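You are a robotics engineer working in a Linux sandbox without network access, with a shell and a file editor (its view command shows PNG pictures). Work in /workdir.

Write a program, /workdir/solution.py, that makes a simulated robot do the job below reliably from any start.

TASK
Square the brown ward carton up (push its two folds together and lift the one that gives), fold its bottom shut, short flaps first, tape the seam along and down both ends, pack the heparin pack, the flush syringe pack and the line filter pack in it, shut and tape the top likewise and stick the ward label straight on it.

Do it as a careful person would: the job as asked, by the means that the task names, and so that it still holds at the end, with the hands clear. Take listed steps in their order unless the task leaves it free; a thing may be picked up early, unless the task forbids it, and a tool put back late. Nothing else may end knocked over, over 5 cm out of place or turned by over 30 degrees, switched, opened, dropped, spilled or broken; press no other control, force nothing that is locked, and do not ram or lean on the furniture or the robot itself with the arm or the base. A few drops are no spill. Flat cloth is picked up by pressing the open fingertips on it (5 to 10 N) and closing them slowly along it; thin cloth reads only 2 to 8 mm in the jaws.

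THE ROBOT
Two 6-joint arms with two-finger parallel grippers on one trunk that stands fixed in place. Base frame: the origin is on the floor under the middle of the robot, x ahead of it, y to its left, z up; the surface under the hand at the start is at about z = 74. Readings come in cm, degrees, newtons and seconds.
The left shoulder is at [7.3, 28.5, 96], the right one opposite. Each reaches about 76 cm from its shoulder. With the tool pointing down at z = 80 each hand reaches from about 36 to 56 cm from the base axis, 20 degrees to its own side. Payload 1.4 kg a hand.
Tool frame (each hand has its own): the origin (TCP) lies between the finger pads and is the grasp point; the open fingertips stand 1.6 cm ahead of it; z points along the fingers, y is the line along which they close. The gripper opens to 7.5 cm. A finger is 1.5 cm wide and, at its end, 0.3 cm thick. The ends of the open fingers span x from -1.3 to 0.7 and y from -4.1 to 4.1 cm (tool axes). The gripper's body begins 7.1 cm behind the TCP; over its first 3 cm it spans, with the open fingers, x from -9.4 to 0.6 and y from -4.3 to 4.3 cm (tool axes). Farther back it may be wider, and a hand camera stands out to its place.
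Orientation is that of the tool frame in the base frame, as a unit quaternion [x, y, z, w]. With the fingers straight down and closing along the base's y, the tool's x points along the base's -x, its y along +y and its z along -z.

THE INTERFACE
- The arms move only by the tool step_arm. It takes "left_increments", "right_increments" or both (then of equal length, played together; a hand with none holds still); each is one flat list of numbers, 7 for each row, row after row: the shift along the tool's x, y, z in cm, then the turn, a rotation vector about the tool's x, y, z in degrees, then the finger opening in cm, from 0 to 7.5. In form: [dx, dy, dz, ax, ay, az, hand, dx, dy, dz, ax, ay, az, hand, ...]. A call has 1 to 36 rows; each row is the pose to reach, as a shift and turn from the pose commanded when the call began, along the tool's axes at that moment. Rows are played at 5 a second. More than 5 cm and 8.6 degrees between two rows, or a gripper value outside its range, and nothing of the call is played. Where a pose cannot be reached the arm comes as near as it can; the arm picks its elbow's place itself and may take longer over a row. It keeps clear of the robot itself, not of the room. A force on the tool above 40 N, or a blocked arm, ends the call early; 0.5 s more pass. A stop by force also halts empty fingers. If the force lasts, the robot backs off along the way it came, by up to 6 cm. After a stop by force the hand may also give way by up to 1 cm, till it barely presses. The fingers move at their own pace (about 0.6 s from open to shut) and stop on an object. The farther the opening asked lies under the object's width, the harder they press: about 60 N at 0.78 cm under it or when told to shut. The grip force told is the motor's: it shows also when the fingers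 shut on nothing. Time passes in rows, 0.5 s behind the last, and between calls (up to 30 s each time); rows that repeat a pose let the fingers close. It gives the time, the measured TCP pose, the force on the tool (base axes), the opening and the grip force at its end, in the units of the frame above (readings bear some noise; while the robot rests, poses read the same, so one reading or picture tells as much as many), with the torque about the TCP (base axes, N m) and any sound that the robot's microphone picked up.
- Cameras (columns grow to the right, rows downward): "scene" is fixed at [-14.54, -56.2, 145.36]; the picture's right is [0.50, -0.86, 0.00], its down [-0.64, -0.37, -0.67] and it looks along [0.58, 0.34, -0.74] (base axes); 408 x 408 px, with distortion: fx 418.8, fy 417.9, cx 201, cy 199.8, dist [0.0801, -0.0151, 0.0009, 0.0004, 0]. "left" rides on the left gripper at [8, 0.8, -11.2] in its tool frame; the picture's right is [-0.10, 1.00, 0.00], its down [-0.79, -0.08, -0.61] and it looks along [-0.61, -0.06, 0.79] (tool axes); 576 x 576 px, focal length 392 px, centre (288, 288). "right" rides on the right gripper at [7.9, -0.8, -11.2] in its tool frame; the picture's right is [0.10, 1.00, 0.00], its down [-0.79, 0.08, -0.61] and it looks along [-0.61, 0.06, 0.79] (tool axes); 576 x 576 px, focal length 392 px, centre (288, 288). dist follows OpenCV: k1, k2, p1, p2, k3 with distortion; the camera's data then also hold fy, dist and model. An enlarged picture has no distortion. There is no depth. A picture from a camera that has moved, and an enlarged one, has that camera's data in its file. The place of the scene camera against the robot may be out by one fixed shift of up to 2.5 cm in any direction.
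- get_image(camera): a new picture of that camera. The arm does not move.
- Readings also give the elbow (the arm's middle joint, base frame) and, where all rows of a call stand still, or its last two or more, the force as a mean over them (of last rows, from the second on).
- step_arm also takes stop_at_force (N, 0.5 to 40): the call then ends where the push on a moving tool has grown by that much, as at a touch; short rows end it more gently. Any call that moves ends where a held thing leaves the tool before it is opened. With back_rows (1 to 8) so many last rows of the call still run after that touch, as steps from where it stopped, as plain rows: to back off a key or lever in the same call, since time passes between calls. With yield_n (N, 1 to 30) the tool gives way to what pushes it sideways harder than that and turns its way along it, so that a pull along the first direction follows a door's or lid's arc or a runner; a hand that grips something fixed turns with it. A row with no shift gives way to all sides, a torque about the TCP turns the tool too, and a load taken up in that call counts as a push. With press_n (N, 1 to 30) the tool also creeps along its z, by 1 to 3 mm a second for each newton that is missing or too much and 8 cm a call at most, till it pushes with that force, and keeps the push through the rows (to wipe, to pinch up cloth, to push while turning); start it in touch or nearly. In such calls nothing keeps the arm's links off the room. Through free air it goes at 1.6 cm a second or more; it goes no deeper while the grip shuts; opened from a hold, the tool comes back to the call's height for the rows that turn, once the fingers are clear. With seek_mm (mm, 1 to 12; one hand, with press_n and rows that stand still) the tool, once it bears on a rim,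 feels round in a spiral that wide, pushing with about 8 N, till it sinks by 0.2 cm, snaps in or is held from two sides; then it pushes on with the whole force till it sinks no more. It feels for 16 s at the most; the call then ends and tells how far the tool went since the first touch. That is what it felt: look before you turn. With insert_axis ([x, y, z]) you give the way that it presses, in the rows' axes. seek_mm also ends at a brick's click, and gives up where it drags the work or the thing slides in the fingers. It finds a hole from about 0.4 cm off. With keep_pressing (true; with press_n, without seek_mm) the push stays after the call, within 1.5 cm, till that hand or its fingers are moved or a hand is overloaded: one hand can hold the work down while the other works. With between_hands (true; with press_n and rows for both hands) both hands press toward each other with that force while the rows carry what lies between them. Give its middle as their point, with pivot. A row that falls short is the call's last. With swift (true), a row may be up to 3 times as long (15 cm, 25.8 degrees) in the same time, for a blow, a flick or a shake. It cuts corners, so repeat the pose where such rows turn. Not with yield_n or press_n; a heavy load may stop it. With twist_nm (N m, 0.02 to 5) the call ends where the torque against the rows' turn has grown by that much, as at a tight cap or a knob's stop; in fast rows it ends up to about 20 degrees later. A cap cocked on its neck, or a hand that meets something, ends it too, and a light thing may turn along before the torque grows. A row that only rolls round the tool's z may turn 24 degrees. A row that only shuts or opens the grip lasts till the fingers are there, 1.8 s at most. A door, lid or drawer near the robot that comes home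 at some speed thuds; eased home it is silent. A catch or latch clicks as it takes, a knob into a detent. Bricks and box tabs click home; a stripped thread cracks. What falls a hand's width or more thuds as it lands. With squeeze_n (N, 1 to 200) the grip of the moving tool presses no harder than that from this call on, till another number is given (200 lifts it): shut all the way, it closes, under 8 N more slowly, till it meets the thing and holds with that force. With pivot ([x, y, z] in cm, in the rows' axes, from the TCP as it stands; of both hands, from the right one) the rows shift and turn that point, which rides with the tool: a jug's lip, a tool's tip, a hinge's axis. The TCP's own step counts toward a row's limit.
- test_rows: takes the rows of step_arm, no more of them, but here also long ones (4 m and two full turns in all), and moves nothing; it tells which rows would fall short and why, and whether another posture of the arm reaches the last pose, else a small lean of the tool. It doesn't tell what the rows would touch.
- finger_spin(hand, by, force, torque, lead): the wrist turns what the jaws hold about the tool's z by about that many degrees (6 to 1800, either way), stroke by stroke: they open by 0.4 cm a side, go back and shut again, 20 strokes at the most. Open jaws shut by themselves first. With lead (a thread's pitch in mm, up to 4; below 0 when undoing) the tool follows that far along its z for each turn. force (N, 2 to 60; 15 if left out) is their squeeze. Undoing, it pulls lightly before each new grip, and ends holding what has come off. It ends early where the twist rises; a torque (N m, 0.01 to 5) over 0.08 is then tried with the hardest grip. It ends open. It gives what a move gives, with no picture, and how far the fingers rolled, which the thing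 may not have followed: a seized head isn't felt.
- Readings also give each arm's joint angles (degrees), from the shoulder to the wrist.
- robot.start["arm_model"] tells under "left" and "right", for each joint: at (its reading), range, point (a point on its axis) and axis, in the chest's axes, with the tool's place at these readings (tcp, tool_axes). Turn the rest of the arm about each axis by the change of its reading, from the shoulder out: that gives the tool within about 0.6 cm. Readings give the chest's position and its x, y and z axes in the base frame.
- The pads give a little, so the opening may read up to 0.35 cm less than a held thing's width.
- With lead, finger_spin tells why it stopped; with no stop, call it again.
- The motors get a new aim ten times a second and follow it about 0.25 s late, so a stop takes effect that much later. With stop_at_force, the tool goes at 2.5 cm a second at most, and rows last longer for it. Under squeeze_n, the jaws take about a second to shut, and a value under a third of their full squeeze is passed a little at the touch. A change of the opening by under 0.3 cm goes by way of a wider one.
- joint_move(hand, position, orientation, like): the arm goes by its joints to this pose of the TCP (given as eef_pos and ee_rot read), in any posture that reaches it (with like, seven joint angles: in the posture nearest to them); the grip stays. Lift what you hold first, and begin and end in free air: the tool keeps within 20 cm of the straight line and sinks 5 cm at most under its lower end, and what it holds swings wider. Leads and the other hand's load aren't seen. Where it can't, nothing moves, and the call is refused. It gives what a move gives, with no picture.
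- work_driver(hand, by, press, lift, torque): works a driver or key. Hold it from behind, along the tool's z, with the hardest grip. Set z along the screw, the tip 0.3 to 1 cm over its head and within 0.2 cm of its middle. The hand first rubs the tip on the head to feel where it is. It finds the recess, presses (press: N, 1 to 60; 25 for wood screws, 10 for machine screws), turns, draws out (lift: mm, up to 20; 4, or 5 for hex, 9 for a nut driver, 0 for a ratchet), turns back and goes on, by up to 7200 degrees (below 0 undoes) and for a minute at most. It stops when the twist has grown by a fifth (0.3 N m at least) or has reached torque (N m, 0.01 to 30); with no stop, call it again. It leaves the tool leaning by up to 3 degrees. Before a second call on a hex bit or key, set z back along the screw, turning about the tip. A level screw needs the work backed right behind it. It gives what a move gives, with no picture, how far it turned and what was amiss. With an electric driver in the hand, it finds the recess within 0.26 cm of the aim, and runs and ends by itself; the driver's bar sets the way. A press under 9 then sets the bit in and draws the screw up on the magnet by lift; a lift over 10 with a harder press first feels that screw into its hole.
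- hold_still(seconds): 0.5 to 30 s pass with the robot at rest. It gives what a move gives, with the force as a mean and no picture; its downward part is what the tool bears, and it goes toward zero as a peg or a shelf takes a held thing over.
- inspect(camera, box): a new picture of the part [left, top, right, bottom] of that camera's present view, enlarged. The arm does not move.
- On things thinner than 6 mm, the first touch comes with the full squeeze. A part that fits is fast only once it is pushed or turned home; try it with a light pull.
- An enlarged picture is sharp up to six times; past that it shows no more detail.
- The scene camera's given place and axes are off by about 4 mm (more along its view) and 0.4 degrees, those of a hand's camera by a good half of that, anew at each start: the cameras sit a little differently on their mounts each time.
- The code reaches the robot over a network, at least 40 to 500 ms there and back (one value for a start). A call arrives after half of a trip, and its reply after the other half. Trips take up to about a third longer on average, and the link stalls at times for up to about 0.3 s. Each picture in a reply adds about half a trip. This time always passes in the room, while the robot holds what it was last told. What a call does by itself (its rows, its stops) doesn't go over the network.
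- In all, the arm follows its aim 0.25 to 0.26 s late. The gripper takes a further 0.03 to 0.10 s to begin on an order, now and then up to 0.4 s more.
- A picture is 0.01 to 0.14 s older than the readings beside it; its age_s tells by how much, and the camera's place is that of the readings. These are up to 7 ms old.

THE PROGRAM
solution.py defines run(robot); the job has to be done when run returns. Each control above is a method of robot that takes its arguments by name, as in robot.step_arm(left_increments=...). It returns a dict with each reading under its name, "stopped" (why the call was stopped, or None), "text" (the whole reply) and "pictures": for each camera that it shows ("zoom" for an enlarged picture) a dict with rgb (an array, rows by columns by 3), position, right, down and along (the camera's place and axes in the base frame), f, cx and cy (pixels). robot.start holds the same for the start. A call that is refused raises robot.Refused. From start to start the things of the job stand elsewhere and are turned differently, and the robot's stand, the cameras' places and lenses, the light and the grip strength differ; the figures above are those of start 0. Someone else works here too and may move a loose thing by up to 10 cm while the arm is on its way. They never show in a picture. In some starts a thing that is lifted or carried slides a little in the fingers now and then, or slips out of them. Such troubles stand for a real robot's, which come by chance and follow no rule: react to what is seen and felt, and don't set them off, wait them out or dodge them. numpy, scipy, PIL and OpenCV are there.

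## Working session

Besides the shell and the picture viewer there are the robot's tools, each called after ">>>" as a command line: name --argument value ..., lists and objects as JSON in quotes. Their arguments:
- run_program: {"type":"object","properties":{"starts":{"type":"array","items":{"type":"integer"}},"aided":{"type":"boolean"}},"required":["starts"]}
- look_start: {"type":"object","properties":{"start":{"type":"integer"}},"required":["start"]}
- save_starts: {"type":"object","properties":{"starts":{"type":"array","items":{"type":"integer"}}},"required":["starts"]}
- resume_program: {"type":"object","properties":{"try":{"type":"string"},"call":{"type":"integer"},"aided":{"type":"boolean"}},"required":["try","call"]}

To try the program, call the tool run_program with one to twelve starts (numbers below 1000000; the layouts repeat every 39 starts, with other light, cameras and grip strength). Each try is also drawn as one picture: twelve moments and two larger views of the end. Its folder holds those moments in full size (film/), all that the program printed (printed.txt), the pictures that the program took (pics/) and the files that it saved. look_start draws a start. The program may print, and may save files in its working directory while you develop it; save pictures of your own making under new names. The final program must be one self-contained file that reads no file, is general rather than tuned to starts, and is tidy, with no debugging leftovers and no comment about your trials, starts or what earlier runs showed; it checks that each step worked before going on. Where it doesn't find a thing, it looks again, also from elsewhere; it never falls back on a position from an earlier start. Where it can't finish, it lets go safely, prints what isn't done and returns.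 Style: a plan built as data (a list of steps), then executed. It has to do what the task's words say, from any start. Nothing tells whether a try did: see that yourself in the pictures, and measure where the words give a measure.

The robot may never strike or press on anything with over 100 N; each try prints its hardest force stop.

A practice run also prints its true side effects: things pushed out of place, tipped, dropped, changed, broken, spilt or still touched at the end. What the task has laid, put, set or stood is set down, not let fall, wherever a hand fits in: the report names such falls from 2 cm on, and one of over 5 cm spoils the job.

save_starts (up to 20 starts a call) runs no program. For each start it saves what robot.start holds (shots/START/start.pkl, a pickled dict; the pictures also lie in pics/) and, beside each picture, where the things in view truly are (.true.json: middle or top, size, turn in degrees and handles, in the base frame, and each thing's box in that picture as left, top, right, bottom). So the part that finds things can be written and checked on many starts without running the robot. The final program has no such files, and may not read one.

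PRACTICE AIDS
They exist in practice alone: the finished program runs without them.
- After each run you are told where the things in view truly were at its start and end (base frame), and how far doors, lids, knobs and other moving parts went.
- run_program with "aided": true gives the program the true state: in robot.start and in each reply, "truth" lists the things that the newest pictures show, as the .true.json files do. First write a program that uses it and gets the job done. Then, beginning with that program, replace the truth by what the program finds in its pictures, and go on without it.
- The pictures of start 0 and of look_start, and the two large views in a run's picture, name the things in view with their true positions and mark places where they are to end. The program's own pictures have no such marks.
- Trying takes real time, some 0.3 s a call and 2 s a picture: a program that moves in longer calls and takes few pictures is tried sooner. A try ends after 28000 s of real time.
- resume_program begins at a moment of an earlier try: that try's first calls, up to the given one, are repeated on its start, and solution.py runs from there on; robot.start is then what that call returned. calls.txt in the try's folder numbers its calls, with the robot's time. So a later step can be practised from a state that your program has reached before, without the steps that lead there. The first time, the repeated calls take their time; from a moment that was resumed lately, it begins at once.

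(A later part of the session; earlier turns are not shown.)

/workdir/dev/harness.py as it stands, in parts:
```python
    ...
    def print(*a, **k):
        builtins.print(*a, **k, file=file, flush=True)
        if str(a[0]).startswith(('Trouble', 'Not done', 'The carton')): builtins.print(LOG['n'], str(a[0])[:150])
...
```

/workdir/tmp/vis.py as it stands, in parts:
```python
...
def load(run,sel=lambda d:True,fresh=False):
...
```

```bash
cd /workdir && cat tmp/crop.py; for s in 27 31 35; do echo == $s; ls runs/094_start$s/film | tr '\n' ' '; echo; ls runs/094_start$s/pics/*.png | tail -12 | xargs -n1 basename | tr '\n' ' '; echo; done; sed -n 94,110p runs/094_start27/log.txt | cut -c1-200; grep -v "head pan" runs/094_start35/log.txt | tail -22 | cut -c1-420; sed -n 64,75p runs/094_start32/log.txt | cut -c1-200
```

```text
import sys
from PIL import Image, ImageDraw
# crop.py cols size file:x0,y0,x1,y1 ...
cols,size=int(sys.argv[1]),int(sys.argv[2]); ims=[]
for a in sys.argv[3:]:
    f,_,b=a.partition(':'); im=Image.open(f).convert('RGB')
    if b: im=im.crop(tuple(map(int,b.split(','))))
    s=size/max(im.size); im=im.resize((int(im.width*s),int(im.height*s)),Image.LANCZOS); ImageDraw.Draw(im).text((3,3),f.split('/')[-1],fill=(255,255,0)); ims.append(im)
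M=Image.new('RGB',(size*cols,size*((len(ims)+cols-1)//cols)))
for k,i in enumerate(ims): M.paste(i,((k%cols)*size,(k//cols)*size))
M.save('/workdir/tmp/m.png')
== 27
00_0s.png 01_71s.png 02_117s.png 03_170s.png 04_223s.png 05_312s.png 06_455s.png 07_546s.png 08_609s.png 09_673s.png 10_761s.png 11_892s.png 
430_right.png 433_right.png 435_right.png 438_left.png 441_right.png 445_left.png 447_right.png 451_right.png 453_right.png 456_left.png 459_right.png 462_left.png 
== 31
00_0s.png 01_61s.png 02_101s.png 03_141s.png 04_183s.png 05_222s.png 06_282s.png 07_377s.png 08_439s.png 09_476s.png 10_545s.png 11_624s.png 
268_right.png 270_right.png 273_left.png 277_right.png 280_left.png 283_left.png 285_right.png 287_right.png 289_right.png 293_left.png 296_right.png 299_left.png 
== 35
00_0s.png 01_65s.png 02_105s.png 03_157s.png 04_194s.png 05_247s.png 06_309s.png 07_399s.png 08_469s.png 09_519s.png 10_595s.png 11_668s.png 
322_left.png 324_right.png 326_left.png 328_right.png 330_left.png 332_right.png 337_left.png 339_right.png 341_left.png 343_right.png 346_left.png 348_right.png 
Trouble while trying to tape the bottom: there is no way to slide the tape gun
TROUBLE 406 Trouble ['tape:2041', 'fetch_gun:1938', 'stage_gun:1861', 'shift_until:1320']
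   carton [ 40.9 -24.1 124.3  -2.8  84.8  41.4  84.   44.7] 264 0.93 ('miss', array([-2. , -0.1, -1.1]), 'bbf=44 fbf=44 lbf=87 lw=89 rbf=88 rw=89')
Trouble while trying to tape the bottom: the tape gun is nowhere to be seen
TROUBLE 427 Trouble ['tape:2041', 'fetch_gun:1936', 'locate:1188']
Not done: tape the bottom; turn the carton over; find a place for packing; pack the heparin pack; pack the flush syringe pack; pack the line filter pack; set the carton out for folding; fold the top's
   hold [ 3.  -5.7  0.6] [-0.71  0.3  -0.64] (np.float64(1.8151724923183892), 'carton outer wall')
Trouble while trying to tape the bottom: the tape gun has slipped from the fingers
TROUBLE 282 Slip ['tape:2042', 'run_gun:2005', 'roll:1980', 'roll_to:1969', 'keep_hold:1812']
   carton [ 35.9 -27.9 140.8   3.8  88.2  89.6  90.   72.9] 139 0.47 ('miss', array([  3. ,   3.1, -88.6]), 'bbf=51 fbf=39 lbf=89 ltf=17 lw=87 rbf=89 rw=87')
   carton [ 34.7 -28.6 140.2   1.9  86.8  89.2  90.   84.7] 251 0.43 ('miss', array([  1.8,   2.4, -89.2]), 'bbf=51 fbf=39 lbf=89 ltf=17 lw=87 rw=87')
   carton [ 31.7 -28.5 121.9   3.   93.4  71.3  93.7  65.7] 154 0.31 ('miss', array([-1.2,  2.6, 72.5]), 'bbf=51 fbf=39 lbf=89 ltf=17 lw=87 rbf=89 rw=87')
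Trouble while trying to tape the bottom: the carton is not standing where it was
TROUBLE 299 Trouble ['find_carton:1225']
Trouble while freeing the hands: the right hand does not reach that far
TROUBLE 301 Trouble ['free_hands:2490', 'back_off:2479', 'insist:275', 'move:412', 'play:365', 'rows:351', 'for_motors:338']
Trouble while freeing the hands: the right hand does not reach that far
TROUBLE 302 Trouble ['free_hands:2490', 'back_off:2479', 'insist:275', 'move:412', 'play:365', 'rows:351', 'for_motors:338']
   carton [ 34.8 -28.3 140.5   2.2  88.6  88.4  90.   83.5] 121 0.43 ('miss', array([  1.9,   2.8, -88.9]), 'bbf=51 fbf=39 lbf=89 ltf=17 lw=87 rbf=89 rw=87')
   carton [ 34.4 -28.4 140.    1.3  86.7  89.5  90.   75.2] 264 0.44 ('miss', array([  1.5,   2.7, -89.4]), 'bbf=51 fbf=39 lbf=89 ltf=17 lw=87 rw=87')
   carton [ 31.8 -28.7 121.9   6.1  90.3  76.4  90.   66.7] 136 0.29 ('miss', array([-1.1,  2.3, 72.5]), 'bbf=51 fbf=39 lbf=89 ltf=17 lw=87 rbf=89 rw=87')
Trouble while trying to tape the bottom: the carton is not standing where it was
TROUBLE 314 Trouble ['find_carton:1225']
Trouble while freeing the hands: the right hand does not reach that far
TROUBLE 315 Trouble ['free_hands:2490', 'back_off:2479', 'insist:275', 'move:412', 'play:365', 'rows:351', 'for_motors:338']
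Trouble while freeing the hands: the right hand does not reach that far
TROUBLE 316 Trouble ['free_hands:2490', 'back_off:2479', 'insist:275', 'move:412', 'play:365', 'rows:351', 'for_motors:338']
Not done: tape the bottom; turn the carton over; find a place for packing; pack the heparin pack; pack the flush syringe pack; pack the line filter pack; set the carton out for folding; fold the top's short flaps; fold the top's long flaps; tape the top; stick the label on; put the tape gun back; clear the hands
   slide tape gun right [ 45.81 -62.51] [ 41.31 -59.51] 0 room 4.4
   touch 0.2 0.06 1   touch 0.5 0.35 4   touch 0.8 0.43 10   stage [ 12. -63. -36.] [ 12. -63. -36.] [ 28. -59.   4.]
   take tape gun -0.01
   take tape gun 0.01
   gun in hand [ 0.    0.2  -0.25  0.    0.    0.  ] [-0.39  0.01 -0.31  0.02  0.89  0.07] [0.39 0.37 0.43 1.41 1.47 1.4 ] 33 0.7 [0.08 0.04 0.39] ('miss', array([-0.4,  0.1,  0. ]), 90)
#328 shut [ 8.67  0.01 -0.48] l[34.6, -14.1, 86.9] b[47.5, -18.8, 86.9] [34.8, -27.6, 86.9] -54.0 90 bbf=90 btf=1 fbf=90 ftf=1 lbf=90 lw=89 rbf=90
 -14.2,-5.1: 0.1 -0.1 -0.1; -12.4,-4.8: 0.2 0.4 -0.2;  ! 331 ['heard: rip']
 -12.4,-4.6: -0.3 0.2 -0.1 rip; -12.4,-3.6: -0.4 0.1 0.1;  ! 333 ['heard: rip']
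 -12.4,-2: -0.3 -0.1 -0.0 rip;  ! 334 ['heard: rip']
 -12.4,0.2: -0.2 -0.1 -0.0 rip;  ! 335 ['heard: rip']
 -12.05,1.2: -0.5 0.1 0.1 rip; -11.2,1.6: 0.4 -0.6 0.5;  ! 337 ['heard: rip']
 -8,1.6: -0.9 0.5 0.1 rip;  ! 338 ['heard: rip']
```

```bash
cd /workdir && cat > tmp/t7.py <<'E'
import pickle,sys
for r in sys.argv[1:]:
    D=pickle.load(open(f'runs/{r}/views.pkl','rb')); last=None
    print('==',r)
    for d in D:
        g=d['T'].get('red tape gun')
        if g and 'red tape gun' in d['fresh']:
            k=(g['centre'],g['yaw'],g['tilt'],g.get('foot_top_z'))
            if k!=last: print(d['n'],d['step'],d['hand'],k)
            last=k
E
python3 tmp/t7.py 094_start27 094_start31 094_start32 094_start35 094_start30
```

```text
== 094_start27
2 survey right ([22.2, -58.8, 76.9], -48.0, 0, [74.0, 79.8])
132 stage_gun right ([22.1, -54.8, 76.9], -18.0, 0, [74.0, 79.8])
368 tape left ([43.9, -25.8, 116.7], -51.0, 91, [100.1, 133.3])
378 tape right ([58.5, -52.6, 76.7], -149.0, 176, [72.7, 80.8])
== 094_start31
2 survey right ([9.5, -59.2, 76.9], -35.0, 0, [74.0, 79.8])
226 tape left ([41.6, -26.6, 116.0], -57.0, 90, [99.4, 132.5])
235 tape right ([57.3, -49.6, 82.1], 144.0, 90, [68.7, 95.6])
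== 094_start32
2 survey right ([13.1, -62.7, 76.9], -35.0, 0, [74.0, 79.8])
144 stage_gun right ([12.7, -60.6, 76.9], -35.0, 0, [74.0, 79.8])
277 tape left ([46.5, -61.0, 76.9], 62.0, 0, [74.0, 79.8])
302 tape right ([43.3, -58.5, 76.9], 65.0, 0, [74.0, 79.8])
314 tape right ([29.4, -58.5, 76.9], 5.0, 0, [74.0, 79.8])
323 tape left ([42.2, -25.5, 116.1], -53.0, 90, [99.5, 132.6])
375 tape left ([29.1, -58.2, 76.9], 5.0, 0, [74.0, 79.8])
731 tape left ([43.6, -24.2, 107.8], -59.0, 88, [91.2, 124.4])
782 tape left ([29.4, -58.0, 76.9], 5.0, 0, [74.0, 79.8])
867 return_gun right ([13.4, -62.6, 76.9], -35.0, 0, [74.0, 79.8])
== 094_start35
2 survey right ([2.6, -54.6, 76.9], -27.0, 0, [74.0, 79.8])
117 stage_gun right ([4.7, -56.8, 76.9], -27.0, 0, [74.0, 79.8])
255 tape left ([42.6, -21.5, 116.2], -51.0, 90, [99.6, 132.7])
293 tape left ([49.4, -21.5, 78.9], 171.0, 90, [67.6, 90.3])
== 094_start30
2 survey right ([10.0, -50.0, 76.9], -38.0, 0, [74.0, 79.8])
114 stage_gun left ([11.0, -50.3, 79.0], -37.0, 5, [74.8, 83.2])
116 stage_gun right ([28.3, -21.3, 111.3], 17.0, 52, [97.4, 125.3])
119 stage_gun right ([31.9, -40.0, 76.7], -3.0, 176, [72.7, 80.8])
```

```bash
cd /workdir && ls runs/094_start27/pics/*.png | xargs -n1 basename | awk -F_ '$1>395 && $1<430' | tr '\n' ' '; ls runs/094_start31/pics/*.png | xargs -n1 basename | awk -F_ '$1>250 && $1<275' | tr '\n' ' '; R=runs/094_start; python3 tmp/crop.py 4 380 ${R}27/film/09_673s.png ${R}27/film/10_761s.png ${R}27/film/11_892s.png ${R}31/film/11_624s.png ${R}35/film/08_469s.png ${R}35/film/09_519s.png ${R}35/film/11_668s.png ${R}30/film/11_310s.png; python3 -c "
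from PIL import Image; print(Image.open('runs/094_start27/film/09_673s.png').size)"
```

```text
402_left.png 408_left.png 410_right.png 412_right.png 414_right.png 417_left.png 420_right.png 426_scene.png 428_left.png 258_left.png 264_left.png 266_right.png 268_right.png 270_right.png 273_left.png (640, 400)
```

View /workdir/tmp/m.png

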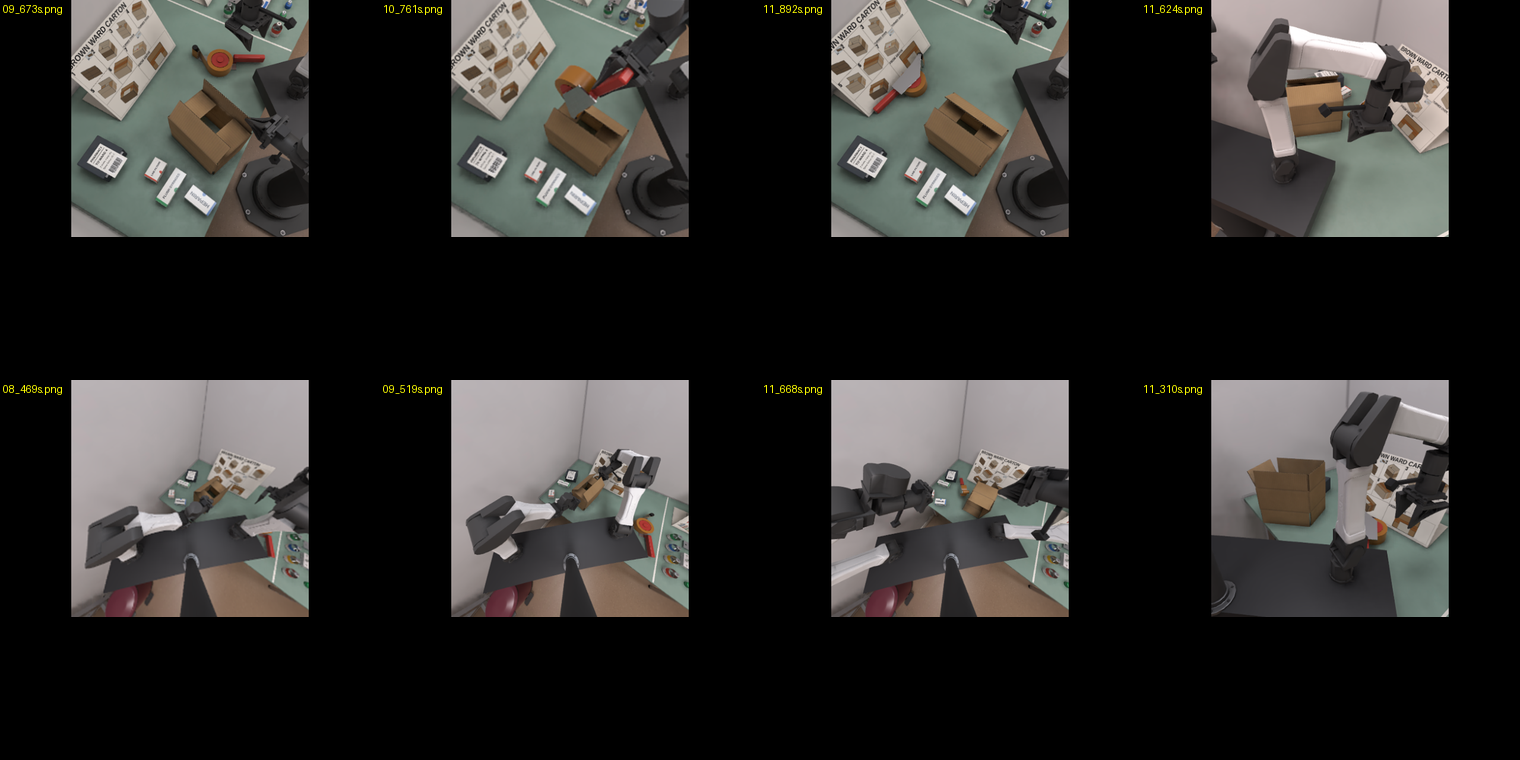

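```bash
cd /workdir && cat src/e_things.py src/f_scene.py
```

```text
# ---------------------------------------------------------------- the things of the job, as (colour, box) parts about a foot on the table

PACKS = {'heparin pack': ('blue', (10, 5.2, 4.2)), 'flush syringe pack': ('green', (13, 4.6, 3.6)), 'line filter pack': ('red', (7.5, 5, 4))}
HUB = np.array([3.8, 0.8, 5.4])
SHAPES = {
    'flat carton': [('card', Box(Pose([0, 0, 0.2]), (36.7, 25.3, 0.3))),
                    ('card', Box(Pose([-7.45, 0, 1.1]), (21.8, 25.3, 0.3))),
                    ('card', Box(Pose([10.95, 0, 0.85], turn(Y * 2)), (14.8, 25.3, 0.3)))],
    'tape gun': [('red', Box(Pose([-9.5, -1.75, 2.9]), (11.6, 2.2, 3.0))),
                 ('dark', Drum(Pose([14.15, -5, 2.9]), (2.4, 2.4, 5.2))),
                 ('tape', Box(level(11.0, -1.5, 2.9, -58), (6.6, 0.1, 4.8))),
                 ('tape', Drum(Pose(HUB - Z * 2.5), (10.5, 10.5, 4.8))),
                 ('red', Drum(Pose(HUB), (7, 7, 0.1)))],
    'ward label': [('dark', Box(Pose([0, 2.6, 3.7]), (11.6, 11.2, 7.4))),
                   ('white', Box(Pose([0, 0, 7.5]), (7.6, 11.4, 0.05)))],
    **{name: [('pack', Box(Pose(Z * size[2] / 2), size))] for name, (_, size) in PACKS.items()}}
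BALLS = {name: np.vstack([box.balls() for _, box in parts]) for name, parts in SHAPES.items()}
MARKS = {'flat carton': ('card', 0.8), 'tape gun': ('red', HUB[2]), 'ward label': ('dark', 5),
         **{name: (colour, size[2] - 0.7) for name, (colour, size) in PACKS.items()}}


def foot(place):
    return level(place[0], place[1], TABLE, place[2])


def parts_of(name, place):
    """The parts of a thing that has this pose, or lies at this (x, y, yaw)."""
    frame = place if isinstance(place, Pose) else foot(place)
    return [(colour, type(box)(frame @ box.pose, box.size)) for colour, box in SHAPES[name]]


class Cover:
    """Scores how well parts cover the pixels of their colours."""

    def __init__(self, views, colours, scale=4, screens=()):
        self.views, self.colours, self.scale = views, list(colours), scale
        self.evidence = [[view.evidence(colour, scale, screens) for colour in self.colours] for view in views]

    def sums(self, parts):
        """The evidence under the parts, and how many pixels that can be seen they cover."""
        total = area = 0
        corners = [box.corners() for _, box in parts]
        for view, evidence in zip(self.views, self.evidence):
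            canvas = view.paint(corners, self.scale, [1 + self.colours.index(colour) for colour, _ in parts])
            left, top, width, height = cv2.boundingRect(canvas)
            window = np.s_[top:top + height, left:left + width]
            for k, layer in enumerate(evidence):
                under = layer[window][canvas[window] == k + 1]
                total, area = total + under.sum(), area + np.abs(under).sum()
        return total, area


def blobs(views, colour, height):
    """The middles and areas (cm2) of the patches of a colour, taken to lie at this height over the table."""
    found = []
    for view in views:
        mask = cv2.morphologyEx(np.uint8(view.colour[colour] * view.open > 0.5), cv2.MORPH_OPEN, np.ones((2, 2)))
        _, _, stats, middles = cv2.connectedComponentsWithStats(mask)
        for pixels, middle in zip(stats[1:, 4], middles[1:]):
            if pixels > 12:
                here, right, down = view.ground([middle, middle + [1, 0], middle + [0, 1]], TABLE + height)
                if np.linalg.norm(here - view.eye.p) < 80:
                    found.append((here, pixels * abs(cross(right - here, down - here)[2])))
    return sorted(found, key=lambda blob: -blob[1])


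def search(views, name, allowed, guess=None, screens=()):
    """The place (x, y, yaw) at which a thing explains the pictures best, and the share of its pixels that agree."""
    colour, height = MARKS[name]
    least = {'card': 60, 'dark': 15}.get(colour, 12 if name == 'tape gun' else 0.4)
    seeds = []
    for spot, area in blobs(views, colour, height):
        if area > least and allowed(spot) and all(np.linalg.norm(spot - seed) > 3 for seed in seeds):
            seeds.append(spot)
    anchor = HUB[:2] if name == 'tape gun' else np.zeros(2)
    cover = Cover(views, {colour for colour, _ in SHAPES[name]}, 2 if name in PACKS else 4, screens)

    def placed(values):
        return np.r_[values[:2] - turn(Z * values[2])[:2, :2] @ anchor, values[2]]

    def score(values):
        return cover.sums(parts_of(name, placed(values)))[0]

    period = 360 if name in ('tape gun', 'ward label') else 180
    starts = [(*seed[:2], yaw) for seed in seeds[:7] for yaw in range(0, period, 30)]
    tries = sorted((climb(score, start, (2.5, 2.5, 15), 1) for start in starts), key=lambda pair: -pair[0])[:6]
    starts = [values for _, values in tries] + ([] if guess is None else [np.r_[level(*guess[:2], 0, guess[2]).at(*anchor, 0)[:2], guess[2]]])
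    best = None
    for total, values in (climb(score, start, (1.2, 1.2, 8), 3) for start in starts):
        parts = parts_of(name, placed(values))
        share = 0.5 + 0.5 * total / max(1, cover.sums(parts)[1])
        if name in PACKS:
            bands = [(view.colour[colour] * view.paint([parts[0][1].corners()])).sum() for view in views]
            total *= min(1, sum(bands) / (0.04 * max(total, 1) * 4))
        askew = name in ('flat carton', 'ward label') and guess is not None and abs(wrap(values[2] - guess[2], period)) > 50
        if total > 30 and allowed(values) and not askew and (best is None or total * share ** 4 > best[0]):
            best = total * share ** 4, placed(values), share
    return best and best[1:]


# ---------------------------------------------------------------- the table and what stands on it for good

CELL = 0.5
GRID = np.stack(np.meshgrid(np.arange(-30, 110, CELL), np.arange(-100, 70, CELL), [TABLE], indexing='ij'), axis=-1)[:, :, 0]


def floor_plan(views):
    """For each cell of the table's plane: whether any view shows bare table there, and whether any shows white."""
    bare, white = np.zeros((2, *GRID.shape[:2]), np.float32)
    for view in views:
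        pixels = view.project(GRID)
        near = (view.eye.local(GRID)[..., 2] > 5) & (np.linalg.norm(GRID - view.camera.p, axis=2) < 80)
        for plan, colour in ((bare, 'table'), (white, 'white')):
            np.maximum(plan, sample(view.colour[colour] * view.open, pixels) * near, out=plan)
    bare = cv2.morphologyEx(np.uint8(bare > 0.6), cv2.MORPH_OPEN, np.ones((5, 5)))
    _, patches, stats, _ = cv2.connectedComponentsWithStats(bare)
    bare = (stats[patches, 4] * CELL ** 2 > 80) & (patches > 0)
    return bare, (white > 0.5) & ~bare


class Desk:
    """The table's frame (x away from the robot, y to the left), its edges, the walls behind and to the left, and the leaflet."""

    def __init__(self, views, carton):
        bare, white = floor_plan(views)
        cells = GRID[bare]
        rim = GRID[bare & (cv2.dilate(np.uint8(white), np.ones((5, 5))) > 0)]

        def straight(yaw):
            return sum((rim @ axis > np.percentile(cells @ axis, 99.8) - 1.5).sum() for axis in (heading(yaw), heading(yaw + 90)))

        self.yaw = max(np.arange(-50, 51) + bearing(carton), key=straight)
        self.frame = level(0, 0, TABLE, self.yaw)
        (self.front, _, _), (self.back, self.left, _) = np.percentile(self.frame.local(cells), (0.1, 99.9), axis=0)
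        self.boxes = {'left wall': Box(self.frame @ Pose([0, self.left + 21, 50]), (400, 40, 100)),
                      'back wall': Box(self.frame @ Pose([self.back + 21, 0, 50]), (40, 400, 100)),
                      'leaflet': self.leaflet(np.float32(white) - bare, self.frame.local([*carton[:2], 0]))}

    def margin(self, points):
        """How far the points lie inside the table's edges."""
        x, y, _ = np.moveaxis(self.frame.local(points), -1, 0)
        return np.min([x - self.front, self.back - x, self.left - y], axis=0)

    def leaflet(self, whiteness, carton):
        """It stands like a tent behind the carton: a straight white foot with bare table before it and beside it."""
        spots = np.stack(np.meshgrid(*[np.arange(-26, 26.1, CELL)] * 2, [0], indexing='ij'), axis=-1)[:, :, 0]
        depth, side, _ = np.moveaxis(self.frame.local(GRID), 2, 0)
        possible = (depth < self.back - 8) & (depth > carton[0] + 10) & (abs(side - carton[1]) < 28)
        yaws, scores = np.arange(-24, 25, 3) + self.yaw, []
        for yaw in yaws:
            x, y, _ = np.moveaxis(spots @ turn(Z * yaw), 2, 0)
            kernel = np.where(abs(y) < 21, np.sign(x) * (abs(x) < 3), -1.0 * ((x > 0) & (x < 5) & (abs(y) < 25)))
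            scores.append(cv2.filter2D(whiteness, -1, kernel / np.abs(kernel).sum()) * possible)
        k, i, j = np.unravel_index(np.argmax(scores), np.shape(scores))
        return Box(level(*GRID[i, j], yaws[k]) @ Pose(ZERO, turn(Y * 20)) @ Pose([7.2, 0, 10]), (16, 43, 37))


# ---------------------------------------------------------------- the carton once it stands

WALLS = {'near': (0, 11, 15, 0), 'inner': (90, 7.5, 22, 0.4), 'far': (180, 11, 15, 0), 'outer': (270, 7.5, 22, 0.4)}
FLAP, CARD = 7.5, 0.35
ON_FLAPS, ON_SIDE, ON_BOTTOM = 17.8, 7.7, 10.8  # the height of the rim that is worked on, as the carton is rolled over
ROLLS = {ON_FLAPS: 0, ON_SIDE: 90, ON_BOTTOM: 180}
# For each flap: the hand that twists it in, how far, and its grips in the flap's frame with their costs.
PINCHES = {wall: ('right', 52, [(abs(lean - 20) * 0.01 + abs(along) * 0.05, Pose([0, along * s, 6], axes([0, s * sin(lean), -cos(lean)], y=-X * s)))
                                for lean in range(0, 41, 10) for along in (0, -2, -4)]) for wall, s in (('far', 1), ('near', -1))}
PINCHES.update({wall: ('left', 79, [(abs(pitch - 10) * 0.02 + (along - 9.3) * 0.2 + (5.8 - up) * 0.15,
                                     Pose([0, -along * s, up], turn(Z * -90 * s) @ pointing(180, pitch)))
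                                    for pitch in range(0, 31, 5) for along in (9.3, 9.8) for up in (5.8, 5)]) for wall, s in (('inner', 1), ('outer', -1))})


class Carton:
    """Its frame lies on the upper rim, with x toward the end near the left arm and y toward the robot.

    The values are x, y, yaw, how far it is out of square, and how far the four upper flaps are folded in."""

    def __init__(self, values, height):
        self.values, self.height = np.array(values, float), height
        self.frame = level(values[0], values[1], TABLE + height, values[2])
        if height == ON_SIDE:
            self.frame = self.frame @ Pose(Y * 5.2, turn(X * -90))
        self.folds = dict(zip(WALLS, self.values[4:]))

    def folded(self, **folds):
        return Carton([*self.values[:4], *{**self.folds, **folds}.values()], self.height)

    def hinge(self, wall):
        """A frame on the wall's upper hinge, with x outward."""
        yaw, distance, _, rise = WALLS[wall]
        to_middle, outward = (self.values[3], 0) if rise else (0, self.values[3])
        return self.frame @ level(*heading(yaw + to_middle)[:2] * distance, rise, yaw + outward)

    def flap(self, wall, fold=None):
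        """The same frame turned with the flap, which runs along z."""
        return self.hinge(wall) @ Pose(ZERO, turn(Y * -(self.folds[wall] if fold is None else fold)))

    def boxes(self):
        boxes = {}
        for wall, (_, _, width, rise) in WALLS.items():
            tall = max(self.height, ON_BOTTOM) + rise
            boxes['carton %s wall' % wall] = Box(self.hinge(wall) @ Pose(Z * -tall / 2), (CARD, width + 0.2, tall))
            boxes['carton %s flap' % wall] = Box(self.flap(wall) @ Pose(Z * (FLAP / 2 - 0.1)), (CARD, width - 0.6, FLAP))
        return boxes

    def parts(self):
        return [('card', box) for box in self.boxes().values()]


# ---------------------------------------------------------------- keeping track of things

POSTS = [('right', -68, 19, 98, 98, 0), ('left', -32, 34, 106, 70, 0), ('right', -25, 21, 100, 92, 25), ('right', 15, 26, 104, 78, -25),
         ('right', 12, 32, 110, 62, 0), ('right', -55, 24, 103, 80, 0), ('left', -52, 34, 107, 70, 20), ('left', -60, 26, 102, 86, -20)]
MORE_POSTS = [('left', 0, 22, 99, 94, 0), ('left', -15, 27, 104, 76, 0), ('left', 5, 27, 104, 76, 0), ('left', -30, 26, 100, 92, 0),
              ('left', 25, 27, 104, 76, 0), ('left', -40, 42, 106, 62, 0), ('right', -90, 22, 100, 90, 0), ('right', -40, 30, 104, 76, 0),
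              ('right', 0, 40, 104, 66, 0)]


class Scene(Eyes):
    def __init__(self, robot):
        super().__init__(robot)
        self.places, self.desk, self.carton, self.other_shapes = {}, None, None, ()

    def put(self, name, place):
        """Notes where a thing lies on the table; None, if it no longer does."""
        self.places.pop(name, None)
        self.things = {key: box for key, box in self.things.items() if not key.startswith(name)}
        if place is not None:
            self.places[name] = np.array(place, float)
            self.things.update({'%s %d' % (name, k): box for k, (_, box) in enumerate(parts_of(name, place))})

    def stand(self, carton):
        self.carton, self.other_shapes = carton, ()
        self.things = {key: box for key, box in self.things.items() if not key.startswith('carton')}
        if carton:
            self.things.update(carton.boxes())

    def screens(self):
        return list(self.carton.boxes().values()) if self.carton else []

    def spot(self, views, name):
        """Looks for a thing in the pictures, on this job's part of the table."""
        def allowed(point):
            point = [point[0], point[1], TABLE]
            near = name not in self.places or np.hypot(*(self.places[name][:2] - point[:2])) < 26
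            return near and self.desk.margin(point) > -2 and (name not in PACKS or self.desk.frame.local(point)[1] > self.desk.border + 15)

        if name in PACKS:
            others = [parts_of(other, place)[0][1] for other, place in self.places.items() if other in PACKS and other != name]
            views = [view.without(others) for view in views]
        found = search(views, name, allowed, self.places.get(name), self.screens())
        if not found or found[1] < (0.8 if name in PACKS else 0.68):
            return None
        period = 360 if name in ('tape gun', 'ward label') else 180
        usual = self.places[name][2] if name in self.places else self.desk.yaw + 90
        return np.r_[found[0][:2], usual + wrap(found[0][2] - usual, period)]

    def refine(self, views, fresh):
        """Fits all things to the pictures, starting from these fresh places. False, if the pictures do not bear those out."""
        guess = {**self.places, **fresh}

        def model(values):
            return [part for name, place in zip(guess, values.reshape(-1, 3)) for part in parts_of(name, place)]

        spread = [(3, 3, 10) if name in fresh else (1, 1, 3) for name in guess]
        fit = Fit(views, model, np.ravel(list(guess.values())), np.ravel(spread), self.calibration, screens=self.screens())
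        places, doubts = (dict(zip(guess, numbers.reshape(-1, 3))) for numbers in (fit.values, fit.doubt))
        for name in fresh:
            others = [box for other in places if other != name for _, box in parts_of(other, places[other]) if type(box) is Box]
            count, share = agreement(views, parts_of(name, places[name]), self.screens() + others)
            if count < 12 or share < 0.45 or doubts[name][2] > 5:
                return False
        self.learn(fit)
        for name, place in places.items():
            self.put(name, place)
        return True

    def survey(self):
        self.things, views = {'what may stand on the table': Box(Pose([50, 0, 80]), (200, 200, 12))}, []
        for hand, *numbers in POSTS:
            self.travel(hand, post(hand, *numbers), 0)
            views += self.look(hand)
        more = list(MORE_POSTS)
        while not self.map_table(views):
            free = [(hand, *numbers) for hand, *numbers in more if self.gauge(hand)([post(hand, *numbers)])[0] > 1]
            if not free:
                raise Trouble('could not find: ' + ', '.join(name for name in SHAPES if name not in self.places))
            for hand, *numbers in free[:2]:
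                more.remove((hand, *numbers))
                self.travel(hand, post(hand, *numbers))
                views += self.look(hand)
        self.gun_home = self.places['tape gun']

    def map_table(self, views):
        """Finds the table and all the things in the pictures; True, if none is missing."""
        found = search(views, 'flat carton', lambda point: True)
        if not found:
            return False
        fit = Fit(views, lambda place: parts_of('flat carton', place), found[0], (5, 5, 10), self.calibration, (40, 28, 18, 10, 6, 4, 3))
        self.desk, self.places = Desk(views, fit.values), {}
        self.things.update(self.desk.boxes)
        views = [view.without(self.desk.boxes.values()) for view in views]
        self.places['flat carton'] = np.r_[fit.values[:2], self.desk.yaw + 90 + wrap(fit.values[2] - self.desk.yaw - 90, 180)]
        for name in ['tape gun', 'ward label', *PACKS, *PACKS]:
            self.places.pop(name, None)
            place = self.spot(views, name)
            if place is not None:
                self.places[name] = place
            elif name not in PACKS:
                return False
            if name == 'tape gun':
                self.desk.border = self.desk.frame.local(carried(foot(place), BALLS[name])[:, :3])[:, 1].min() - 7
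        if len(self.places) < len(SHAPES):
            return False
        self.things = {**self.desk.boxes, 'other work': Box(self.desk.frame @ Pose([60, self.desk.border - 30, 0]), (200, 60, 18))}
        return self.refine(views, dict(self.places))

    def middle(self, name):
        return foot(self.places[name]).at(Z * MARKS[name][1])

    def locate(self, name, hand, views=()):
        """Finds a thing anew: in these pictures, else by looking for it from farther and farther off. Returns how far it has moved."""
        before, views = self.places[name], list(views)
        for eye, distance in [(None, 0)] * bool(views) + [(hand, 34), (hand, 50), (OTHER[hand], 50), (hand, 62), (OTHER[hand], 62)]:
            if eye:
                if eye != hand:
                    self.rest(hand)
                with suppress(Trouble):
                    views += self.watch(eye, self.middle(name), distance + 10 * (name == 'flat carton'))
                if eye != hand:
                    self.rest(eye)
            latest = [view.without(self.desk.boxes.values()) for view in views[-2:]]
            place = self.spot(latest, name) if latest else None
            if place is not None and self.refine(latest, {name: place}):
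                return max(np.hypot(*(self.places[name] - before)[:2]), abs(self.places[name][2] - before[2]) / 6)
        raise Trouble('the %s is nowhere to be seen' % name)

    def fit_carton(self, views, carton, loose):
        """Fits a standing carton to the pictures; loose is how far its flaps may be from where they are expected."""
        guess, spread = carton.values, np.array([5, 5, 15, 1 + loose] + [0.5 + loose] * 4)
        screens = [box for name in self.places for _, box in parts_of(name, self.places[name]) if type(box) is Box]
        cover = Cover(views, ['card'], screens=screens)

        def model(values):
            return Carton(values, carton.height).parts()

        def covered(values):
            return cover.sums(model(values))[0] - 40 * (((values - guess) / spread) ** 2).sum()

        starts = guess + np.outer((0, -15, 15), np.eye(8)[2])
        _, values = max((climb(covered, start, (3, 3, 10, 0, 0, 0, 0, 0), 2) for start in starts), key=lambda pair: pair[0])
        fit = Fit(views, model, guess, spread, self.calibration, screens=screens, start=climb(covered, values, spread / 3, 2)[1])
        print('   carton', fit.values.round(1), fit.count, round(fit.match, 2), carton_miss(fit.values))  #dev
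        return fit

    def find_carton(self, *others, loose=4):
        """Looks at the standing carton with both hands, and from other places if that is not enough.

        Others are further shapes that it may have, if a flap did not go as it should. Returns the views."""
        views, self.other_shapes = [], self.other_shapes + others
        for distance, pitch in ((44, 55), (36, 75), (52, 35)):
            for hand in SIDE:
                views += self.watch(hand, self.carton.frame.at(0, 0, -1), distance, pitch)
            fits = []
            for carton in (self.carton, *self.other_shapes):
                if not fits or fits[0][0].match < 0.9:
                    fits.append((self.fit_carton(views[-4:], carton, loose), carton.height))
            fit, height = max(fits, key=lambda pair: pair[0].match)
            if fit.count > 50 and fit.match > 0.72 and max(fit.doubt[:3] / (1, 1, 2.5)) < 1:
                self.learn(fit)
                self.stand(Carton(fit.values, height))
                return views
        raise Trouble('the carton is not standing where it was')
```

```bash
cd /workdir && head -20 runs/094_start24/log.txt | cut -c1-250; ls runs/094_start24/pics/*.png | head -18 | xargs -n1 basename | tr '\n' ' '; for s in 25 26; do echo; echo == $s; grep -v "head pan" runs/094_start$s/log.txt | sed -n '/label left/,$p' | sed 's/np.float64//g;s/array//g;s/  */ /g' | cut -c1-300; done; grep -A1 "Trouble" runs/094_start28/log.txt | cut -c1-400
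```

```text
Trouble while trying to find the things: could not find: flush syringe pack
TROUBLE 30 Trouble ['survey:1139']
Trouble while trying to find the things: could not find: flush syringe pack
TROUBLE 62 Trouble ['survey:1139']
Trouble while trying to find the things: could not find: flush syringe pack
TROUBLE 94 Trouble ['survey:1139']
Not done: find the things; square the carton up; lay the tape gun ready; fold the bottom's short flaps; fold the bottom's long flaps; tape the bottom; turn the carton over; find a place for packing; pack the heparin pack; pack the flush syringe pack;
000_left.png 000_right.png 000_scene.png 002_right.png 005_left.png 007_right.png 010_right.png 012_right.png 014_right.png 017_left.png 019_left.png 022_left.png 024_left.png 027_left.png 029_left.png 032_right.png 034_right.png 037_right.png 
== 25
#754 label left ('true', ([ 0.4, -3.1, 0.2]), 92, 0, [85.0, 85.1], True) l[33.9, -14.6, 79.5] r[46.2, -33.2, 79.5] b[33.7, -28.2, 79.5] [46.4, -19.6, 79.5] -57.0 90 btf=90 ftf=90 ltf=90 lw=89 rtf=90 rw=89
 label seen [ 0.27 -3.45 91.39 40.39 -23.81 124.04] [0.09 0.08 0.92] 70 1.0 ('true', ([ 0.4, -3.1, 0.2]), 92, 0, [85.0, 85.1], True)
 label seen [ 0.3 -3.67 96.1 40.92 -23.34 127.54] [1.99 0.47 4.42] 13 0.19 ('true', ([ 0.4, -3.1, 0.2]), 92, 0, [85.0, 85.1], True)
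 label seen [ 0.31 -3.84 95.36 41.39 -23.21 126.82] [1.99 0.71 6. ] 11 0.22 ('true', ([ 0.4, -3.1, 0.2]), 92, 0, [85.0, 85.1], True)
 label seen [ 0.27 -3.45 91.39 38.39 -30.05 117.44] [ 2. 2. 10.] 8 0.1 ('true', ([ 0.4, -3.1, 0.2]), 92, 0, [85.0, 85.1], True)
Trouble while trying to stick the label on: the label has not stayed on the carton
TROUBLE 772 Trouble ['stick_label:2438']
 carton [ 26.9 -29.6 104.3 2.6 85.4 88. 82.7 83.5] 259 1.0 ('miss', ([ 0.7, -0. , 0.9]), 'btf=90 ftf=90 ltf=90 lw=89 rtf=90 rw=89')
 carton [ 26.7 -29.5 104.3 1.7 85.4 88. 82.7 83.5] 225 0.89 ('miss', ([0.5, 0.1, 0.8]), 'btf=90 ftf=90 ltf=90 lw=89 rtf=90 rw=89')
 ! 797 ["right hand out of reach, approached as far as the arm can: row 24 (row 24: the arm would meet the robot's body; short by 2.5 cm and 0.0 degrees)"]
Trouble while trying to stick the label on: right hand out of reach, approached as far as the arm can: row 24 (row 24: the arm would meet the robot's body; short by 2.5 cm and 0.0 degrees)
TROUBLE 797 Trouble ['stick_label:2429', 'lay_label:2379', 'arrive:599', 'travel:596', 'play:377']
 carton [ 26.6 -29.5 104.4 -0. 83.2 80.5 81.4 85.4] 234 0.92 ('miss', ([0.4, 0.1, 1. ]), 'btf=90 ftf=90 ltf=90 lw=89 rtf=90 rw=89')
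 carton [ 26.6 -29.5 104.4 -0. 83.2 80.5 81.4 85.5] 231 0.92 ('miss', ([0.4, 0.1, 1. ]), 'btf=90 ftf=90 ltf=90 lw=89 rtf=90 rw=89')
 ! 820 ["right hand out of reach, approached as far as the arm can: row 24 (row 24: the arm would meet the robot's body; short by 2.7 cm and 0.0 degrees)"]
Trouble while trying to stick the label on: right hand out of reach, approached as far as the arm can: row 24 (row 24: the arm would meet the robot's body; short by 2.7 cm and 0.0 degrees)
TROUBLE 820 Trouble ['stick_label:2429', 'lay_label:2379', 'arrive:599', 'travel:596', 'play:377']
Not done: stick the label on; put the tape gun back; clear the hands

== 26
#752 label left ('true', ([ 0.2, -2.6, 0.2]), 91, 0, [85.0, 85.1], True) l[34.6, -15.1, 79.5] b[34.2, -28.7, 79.5] [47.1, -20.3, 79.5] -57.0 90 btf=90 ftf=90 ltf=90 lw=90 rtf=90
 label seen [ 0.18 -3. 90.81 41.14 -23.66 124.25] [0.09 0.07 0.96] 70 1.0 ('true', ([ 0.2, -2.6, 0.2]), 91, 0, [85.0, 85.1], True)
 label seen [ 0.18 -3. 90.81 41.03 -23.59 124.19] [ 2. 2. 10.] 0 0.0 ('true', ([ 0.2, -2.6, 0.2]), 91, 0, [85.0, 85.1], True)
 label seen [ 0.55 -0.97 79.38 37.33 -26.35 117.66] [1.99 1.67 6.22] 23 0.34 ('true', ([ 0.2, -2.6, 0.2]), 91, 0, [85.0, 85.1], True)
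 label seen [ 0.18 -3. 90.81 41.26 -23.51 124.48] [ 2. 2. 10.] 0 0.0 ('true', ([ 0.2, -2.6, 0.2]), 91, 0, [85.0, 85.1], True)
Trouble while trying to stick the label on: the label has not stayed on the carton
TROUBLE 770 Trouble ['stick_label:2438']
 carton [ 27.4 -30. 106.4 4.1 87.2 81.8 88.9 87.6] 251 0.98 ('miss', ([1. , 0.3, 1.4]), 'btf=90 ftf=90 ltf=90 lw=90 rtf=90 rw=90')
 carton [ 26.7 -29.6 105.8 3.2 87.2 81.8 88.9 87.5] 226 0.85 ('miss', ([0.3, 0.7, 0.8]), 'btf=90 ftf=90 ltf=90 lw=90 rtf=90 rw=90')
 ! 795 ["right hand out of reach, approached as far as the arm can: row 1 (row 1: the arm would meet the robot's body; short by 0.7 cm and 1.0 degrees)"]
Trouble while trying to stick the label on: right hand out of reach, approached as far as the arm can: row 1 (row 1: the arm would meet the robot's body; short by 0.7 cm and 1.0 degrees)
TROUBLE 795 Trouble ['stick_label:2429', 'lay_label:2379', 'arrive:600', 'settle:426', 'play:377']
 carton [ 26.8 -29.4 106.3 -0.9 88.6 77.6 89. 87.1] 201 0.91 ('miss', ([0.3, 0.9, 1.1]), 'btf=90 ftf=90 ltf=90 lw=90 rtf=90 rw=90')
 carton [ 26.7 -29.5 106. -0.8 88.6 77.7 89. 87.1] 209 0.91 ('miss', ([0.3, 0.8, 0.7]), 'btf=90 ftf=90 ltf=90 lw=90 rtf=90 rw=90')
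 ! 819 ["right hand out of reach, approached as far as the arm can: row 23 (row 23: the arm would meet the robot's body; short by 1.5 cm and 0.0 degrees)"]
Trouble while trying to stick the label on: right hand out of reach, approached as far as the arm can: row 23 (row 23: the arm would meet the robot's body; short by 1.5 cm and 0.0 degrees)
TROUBLE 819 Trouble ['stick_label:2429', 'lay_label:2379', 'arrive:599', 'travel:596', 'play:377']
Not done: stick the label on; put the tape gun back; clear the hands
Trouble while trying to tape the bottom: right hand out of reach, approached as far as the arm can: row 23 (row 23: the arm would meet the robot's body; short by 0.5 cm and 4.0 degrees)
TROUBLE 215 Trouble ['tape:2041', 'fetch_gun:1939', 'take:1790', 'arrive:599', 'travel:596', 'play:377']
   carton [ 38.9 -23.8 119.8  -1.4  84.4  43.3  85.6  44.7] 236 0.88 ('miss', array([1.1, 0.4, 1.5]), 'bbf=45 fbf=45 lbf=90 lw=88 rbf=89 rw=88')
```

```bash
cd /workdir && for s in 28 29 32 33 34; do echo; echo == $s; grep -v "head pan" runs/094_start$s/log.txt | sed -n '/label left/,/== 15/p' | sed 's/np.float64//g;s/array//g;s/  */ /g' | cut -c1-170; done; cat src/i_fold.py | sed -n '/def presses/,/def start_flap\|def work_flap\|$^/p' | head -60
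```

```text
== 28
#748 label left ('true', ([ 0.3, -2.7, 0.2]), 92, 0, [85.0, 85.0], True) r[44.9, -31.8, 79.5] b[32.1, -27.2, 79.5] [44.6, -18.3, 79.5] -54.0 90 btf=90 ftf=90 rtf=90 rw=90
 label seen [ 0.17 -3.14 92.53 39.36 -22.5 126.68] [0.09 0.07 0.92] 70 1.0 ('true', ([ 0.3, -2.7, 0.2]), 92, 0, [85.0, 85.0], True)
 label seen [ 0.14 -3.08 92.25 38.32 -23.19 128.44] [0.08 0.06 0.81] 77 1.0 ('true', ([ 0.2, -2.7, 0.2]), 92, 0, [85.0, 85.1], True)
== 15 stick_label #760 118s cpu 130 

== 29
#743 label left ('true', ([0.4, 2.7, 0.3]), 89, 0, [85.0, 85.2], True) l[35.5, -14.6, 79.5] r[48.2, -33.0, 79.5] b[35.5, -28.1, 79.5] [48.2, -19.4, 79.5] -56.0 90 btf=90 
 label seen [ 0.29 2.42 89.22 41.48 -23.98 124.6 ] [0.08 0.07 0.92] 69 1.0 ('true', ([0.4, 2.7, 0.3]), 89, 0, [85.0, 85.2], True)
 hold [ 9.5 -5.5 0.6] [-0.58 0.5 -0.64] ((0.594430440498639), 'arm')
 label seen [ 0.33 2.49 89.27 41.05 -24.23 122.19] [0.08 0.07 0.85] 73 1.0 ('true', ([0.4, 2.7, 0.2]), 89, 0, [85.0, 85.0], True)
== 15 stick_label #761 159s cpu 127 

== 32
#831 label left ('true', ([1.4, 2.8, 0.3]), 89, 0, [85.0, 85.2], True) l[35.1, -13.6, 79.5] r[47.5, -32.3, 79.5] b[35.0, -27.3, 79.5] [47.7, -18.6, 79.5] -57.0 90 btf=90 
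 ? refused 832 ['rest', 'travel', 'route']
 label seen [ 1.46 2.41 89.02 40.69 -23.82 123.25] [0.08 0.08 0.91] 70 1.0 ('true', ([1.4, 2.8, 0.3]), 89, 0, [85.0, 85.2], True)
 hold [ 9.5 -5.5 0.6] [-0.59 0.49 -0.64] ((0.6374734223776721), 'arm')
 label seen [ 1.46 2.44 89.42 40.22 -23.98 120.63] [0.09 0.06 0.82] 74 1.0 ('true', ([1.5, 2.7, 0.2]), 90, 0, [85.0, 85.0], True)
== 15 stick_label #852 175s cpu 146 

== 33
#688 label left ('true', ([0.4, 2.5, 0.2]), 92, 2, [84.9, 85.1], True) l[33.9, -11.0, 79.5] b[33.9, -24.5, 79.5] [46.6, -15.8, 79.5] -55.0 90 btf=90 ftf=90 lw=90
 label seen [ 0.25 2.14 91.88 39.93 -20.06 125.66] [0.09 0.07 0.92] 70 1.0 ('true', ([0.4, 2.5, 0.2]), 92, 2, [84.9, 85.1], True)
 hold [ 9.5 -5.5 0.6] [-0.58 0.5 -0.64] ((0.7171317625180065), 'arm')
 label seen [ 0.26 2.15 91.85 39.45 -20.42 122.96] [0.08 0.07 0.87] 74 1.0 ('true', ([0.3, 2.5, 0.2]), 93, 0, [84.9, 85.0], True)
== 15 stick_label #706 160s cpu 125 

== 34
#729 label left ('true', ([-0.7, 2.3, 0.3]), 93, 0, [85.0, 85.2], True) l[33.7, -13.3, 79.5] b[34.2, -26.9, 79.5] [46.5, -17.7, 79.5] -54.0 90 btf=90 ftf=90 lw=90
 label seen [ -0.75 1.93 91.68 40.73 -23.75 124.6 ] [0.08 0.07 0.83] 72 1.0 ('true', ([-0.7, 2.3, 0.3]), 93, 0, [85.0, 85.2], True)
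 hold [ 9.5 -5.5 0.6] [-0.66 0.57 -0.5 ] ((0.49240311803258197), 'arm')
 label seen [ -0.72 1.95 91.96 40.07 -23.91 121.37] [0.08 0.06 0.77] 75 1.0 ('true', ([-0.7, 2.4, 0.2]), 93, 0, [85.0, 85.0], True)
== 15 stick_label #747 142s cpu 139 
    def presses(self, hand, spots):
        """Poses, with their costs, in which a hand's shut fingertips stand just over one of these spots of the carton."""
        frame = self.carton.frame
        return [(cost + 0.15 * k, placing(frame.at(spot) + Z * 1.2, R, TIP)) for k, spot in enumerate(spots)
                for cost, R in postures(hand, frame.p, np.arange(-60, 31, 10) * SIDE[hand], range(20, 71, 10), range(-90, 91, 30))]

    def hold_down(self, hand, spots, force, **options):
        """A hand's shut fingertips press on the carton, at one of these spots. Returns their pose."""
        pose = self.choose(hand, self.presses(hand, spots), lambda pose: [pose], opening=0, enough=1.5, **options) - Z * 1.2
        frame = self.carton.frame  #dev
        print('   hold', frame.local(pose.at(TIP)), frame.R.T @ pose.R[:, 2], self.gauge(hand, 0, **options)([pose + Z * 1.2]))  #dev
        self.travel(hand, pose + Z * 2.5 - pose.R[:, 2] * 1.5, 0)
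        self.settle(hand, tries=1)
        self.move(hand, pose + Z * 0.5, speed=0.8)
        with suppress(Trouble):
            self.move(hand, pushing(hand, pose, force), speed=0.8)
        return pose

    def let_go(self, hand, pose):
        self.move(hand, pose + Z, pose + Z * 2.5 - pose.R[:, 2] * 3, speed=1.2)
```

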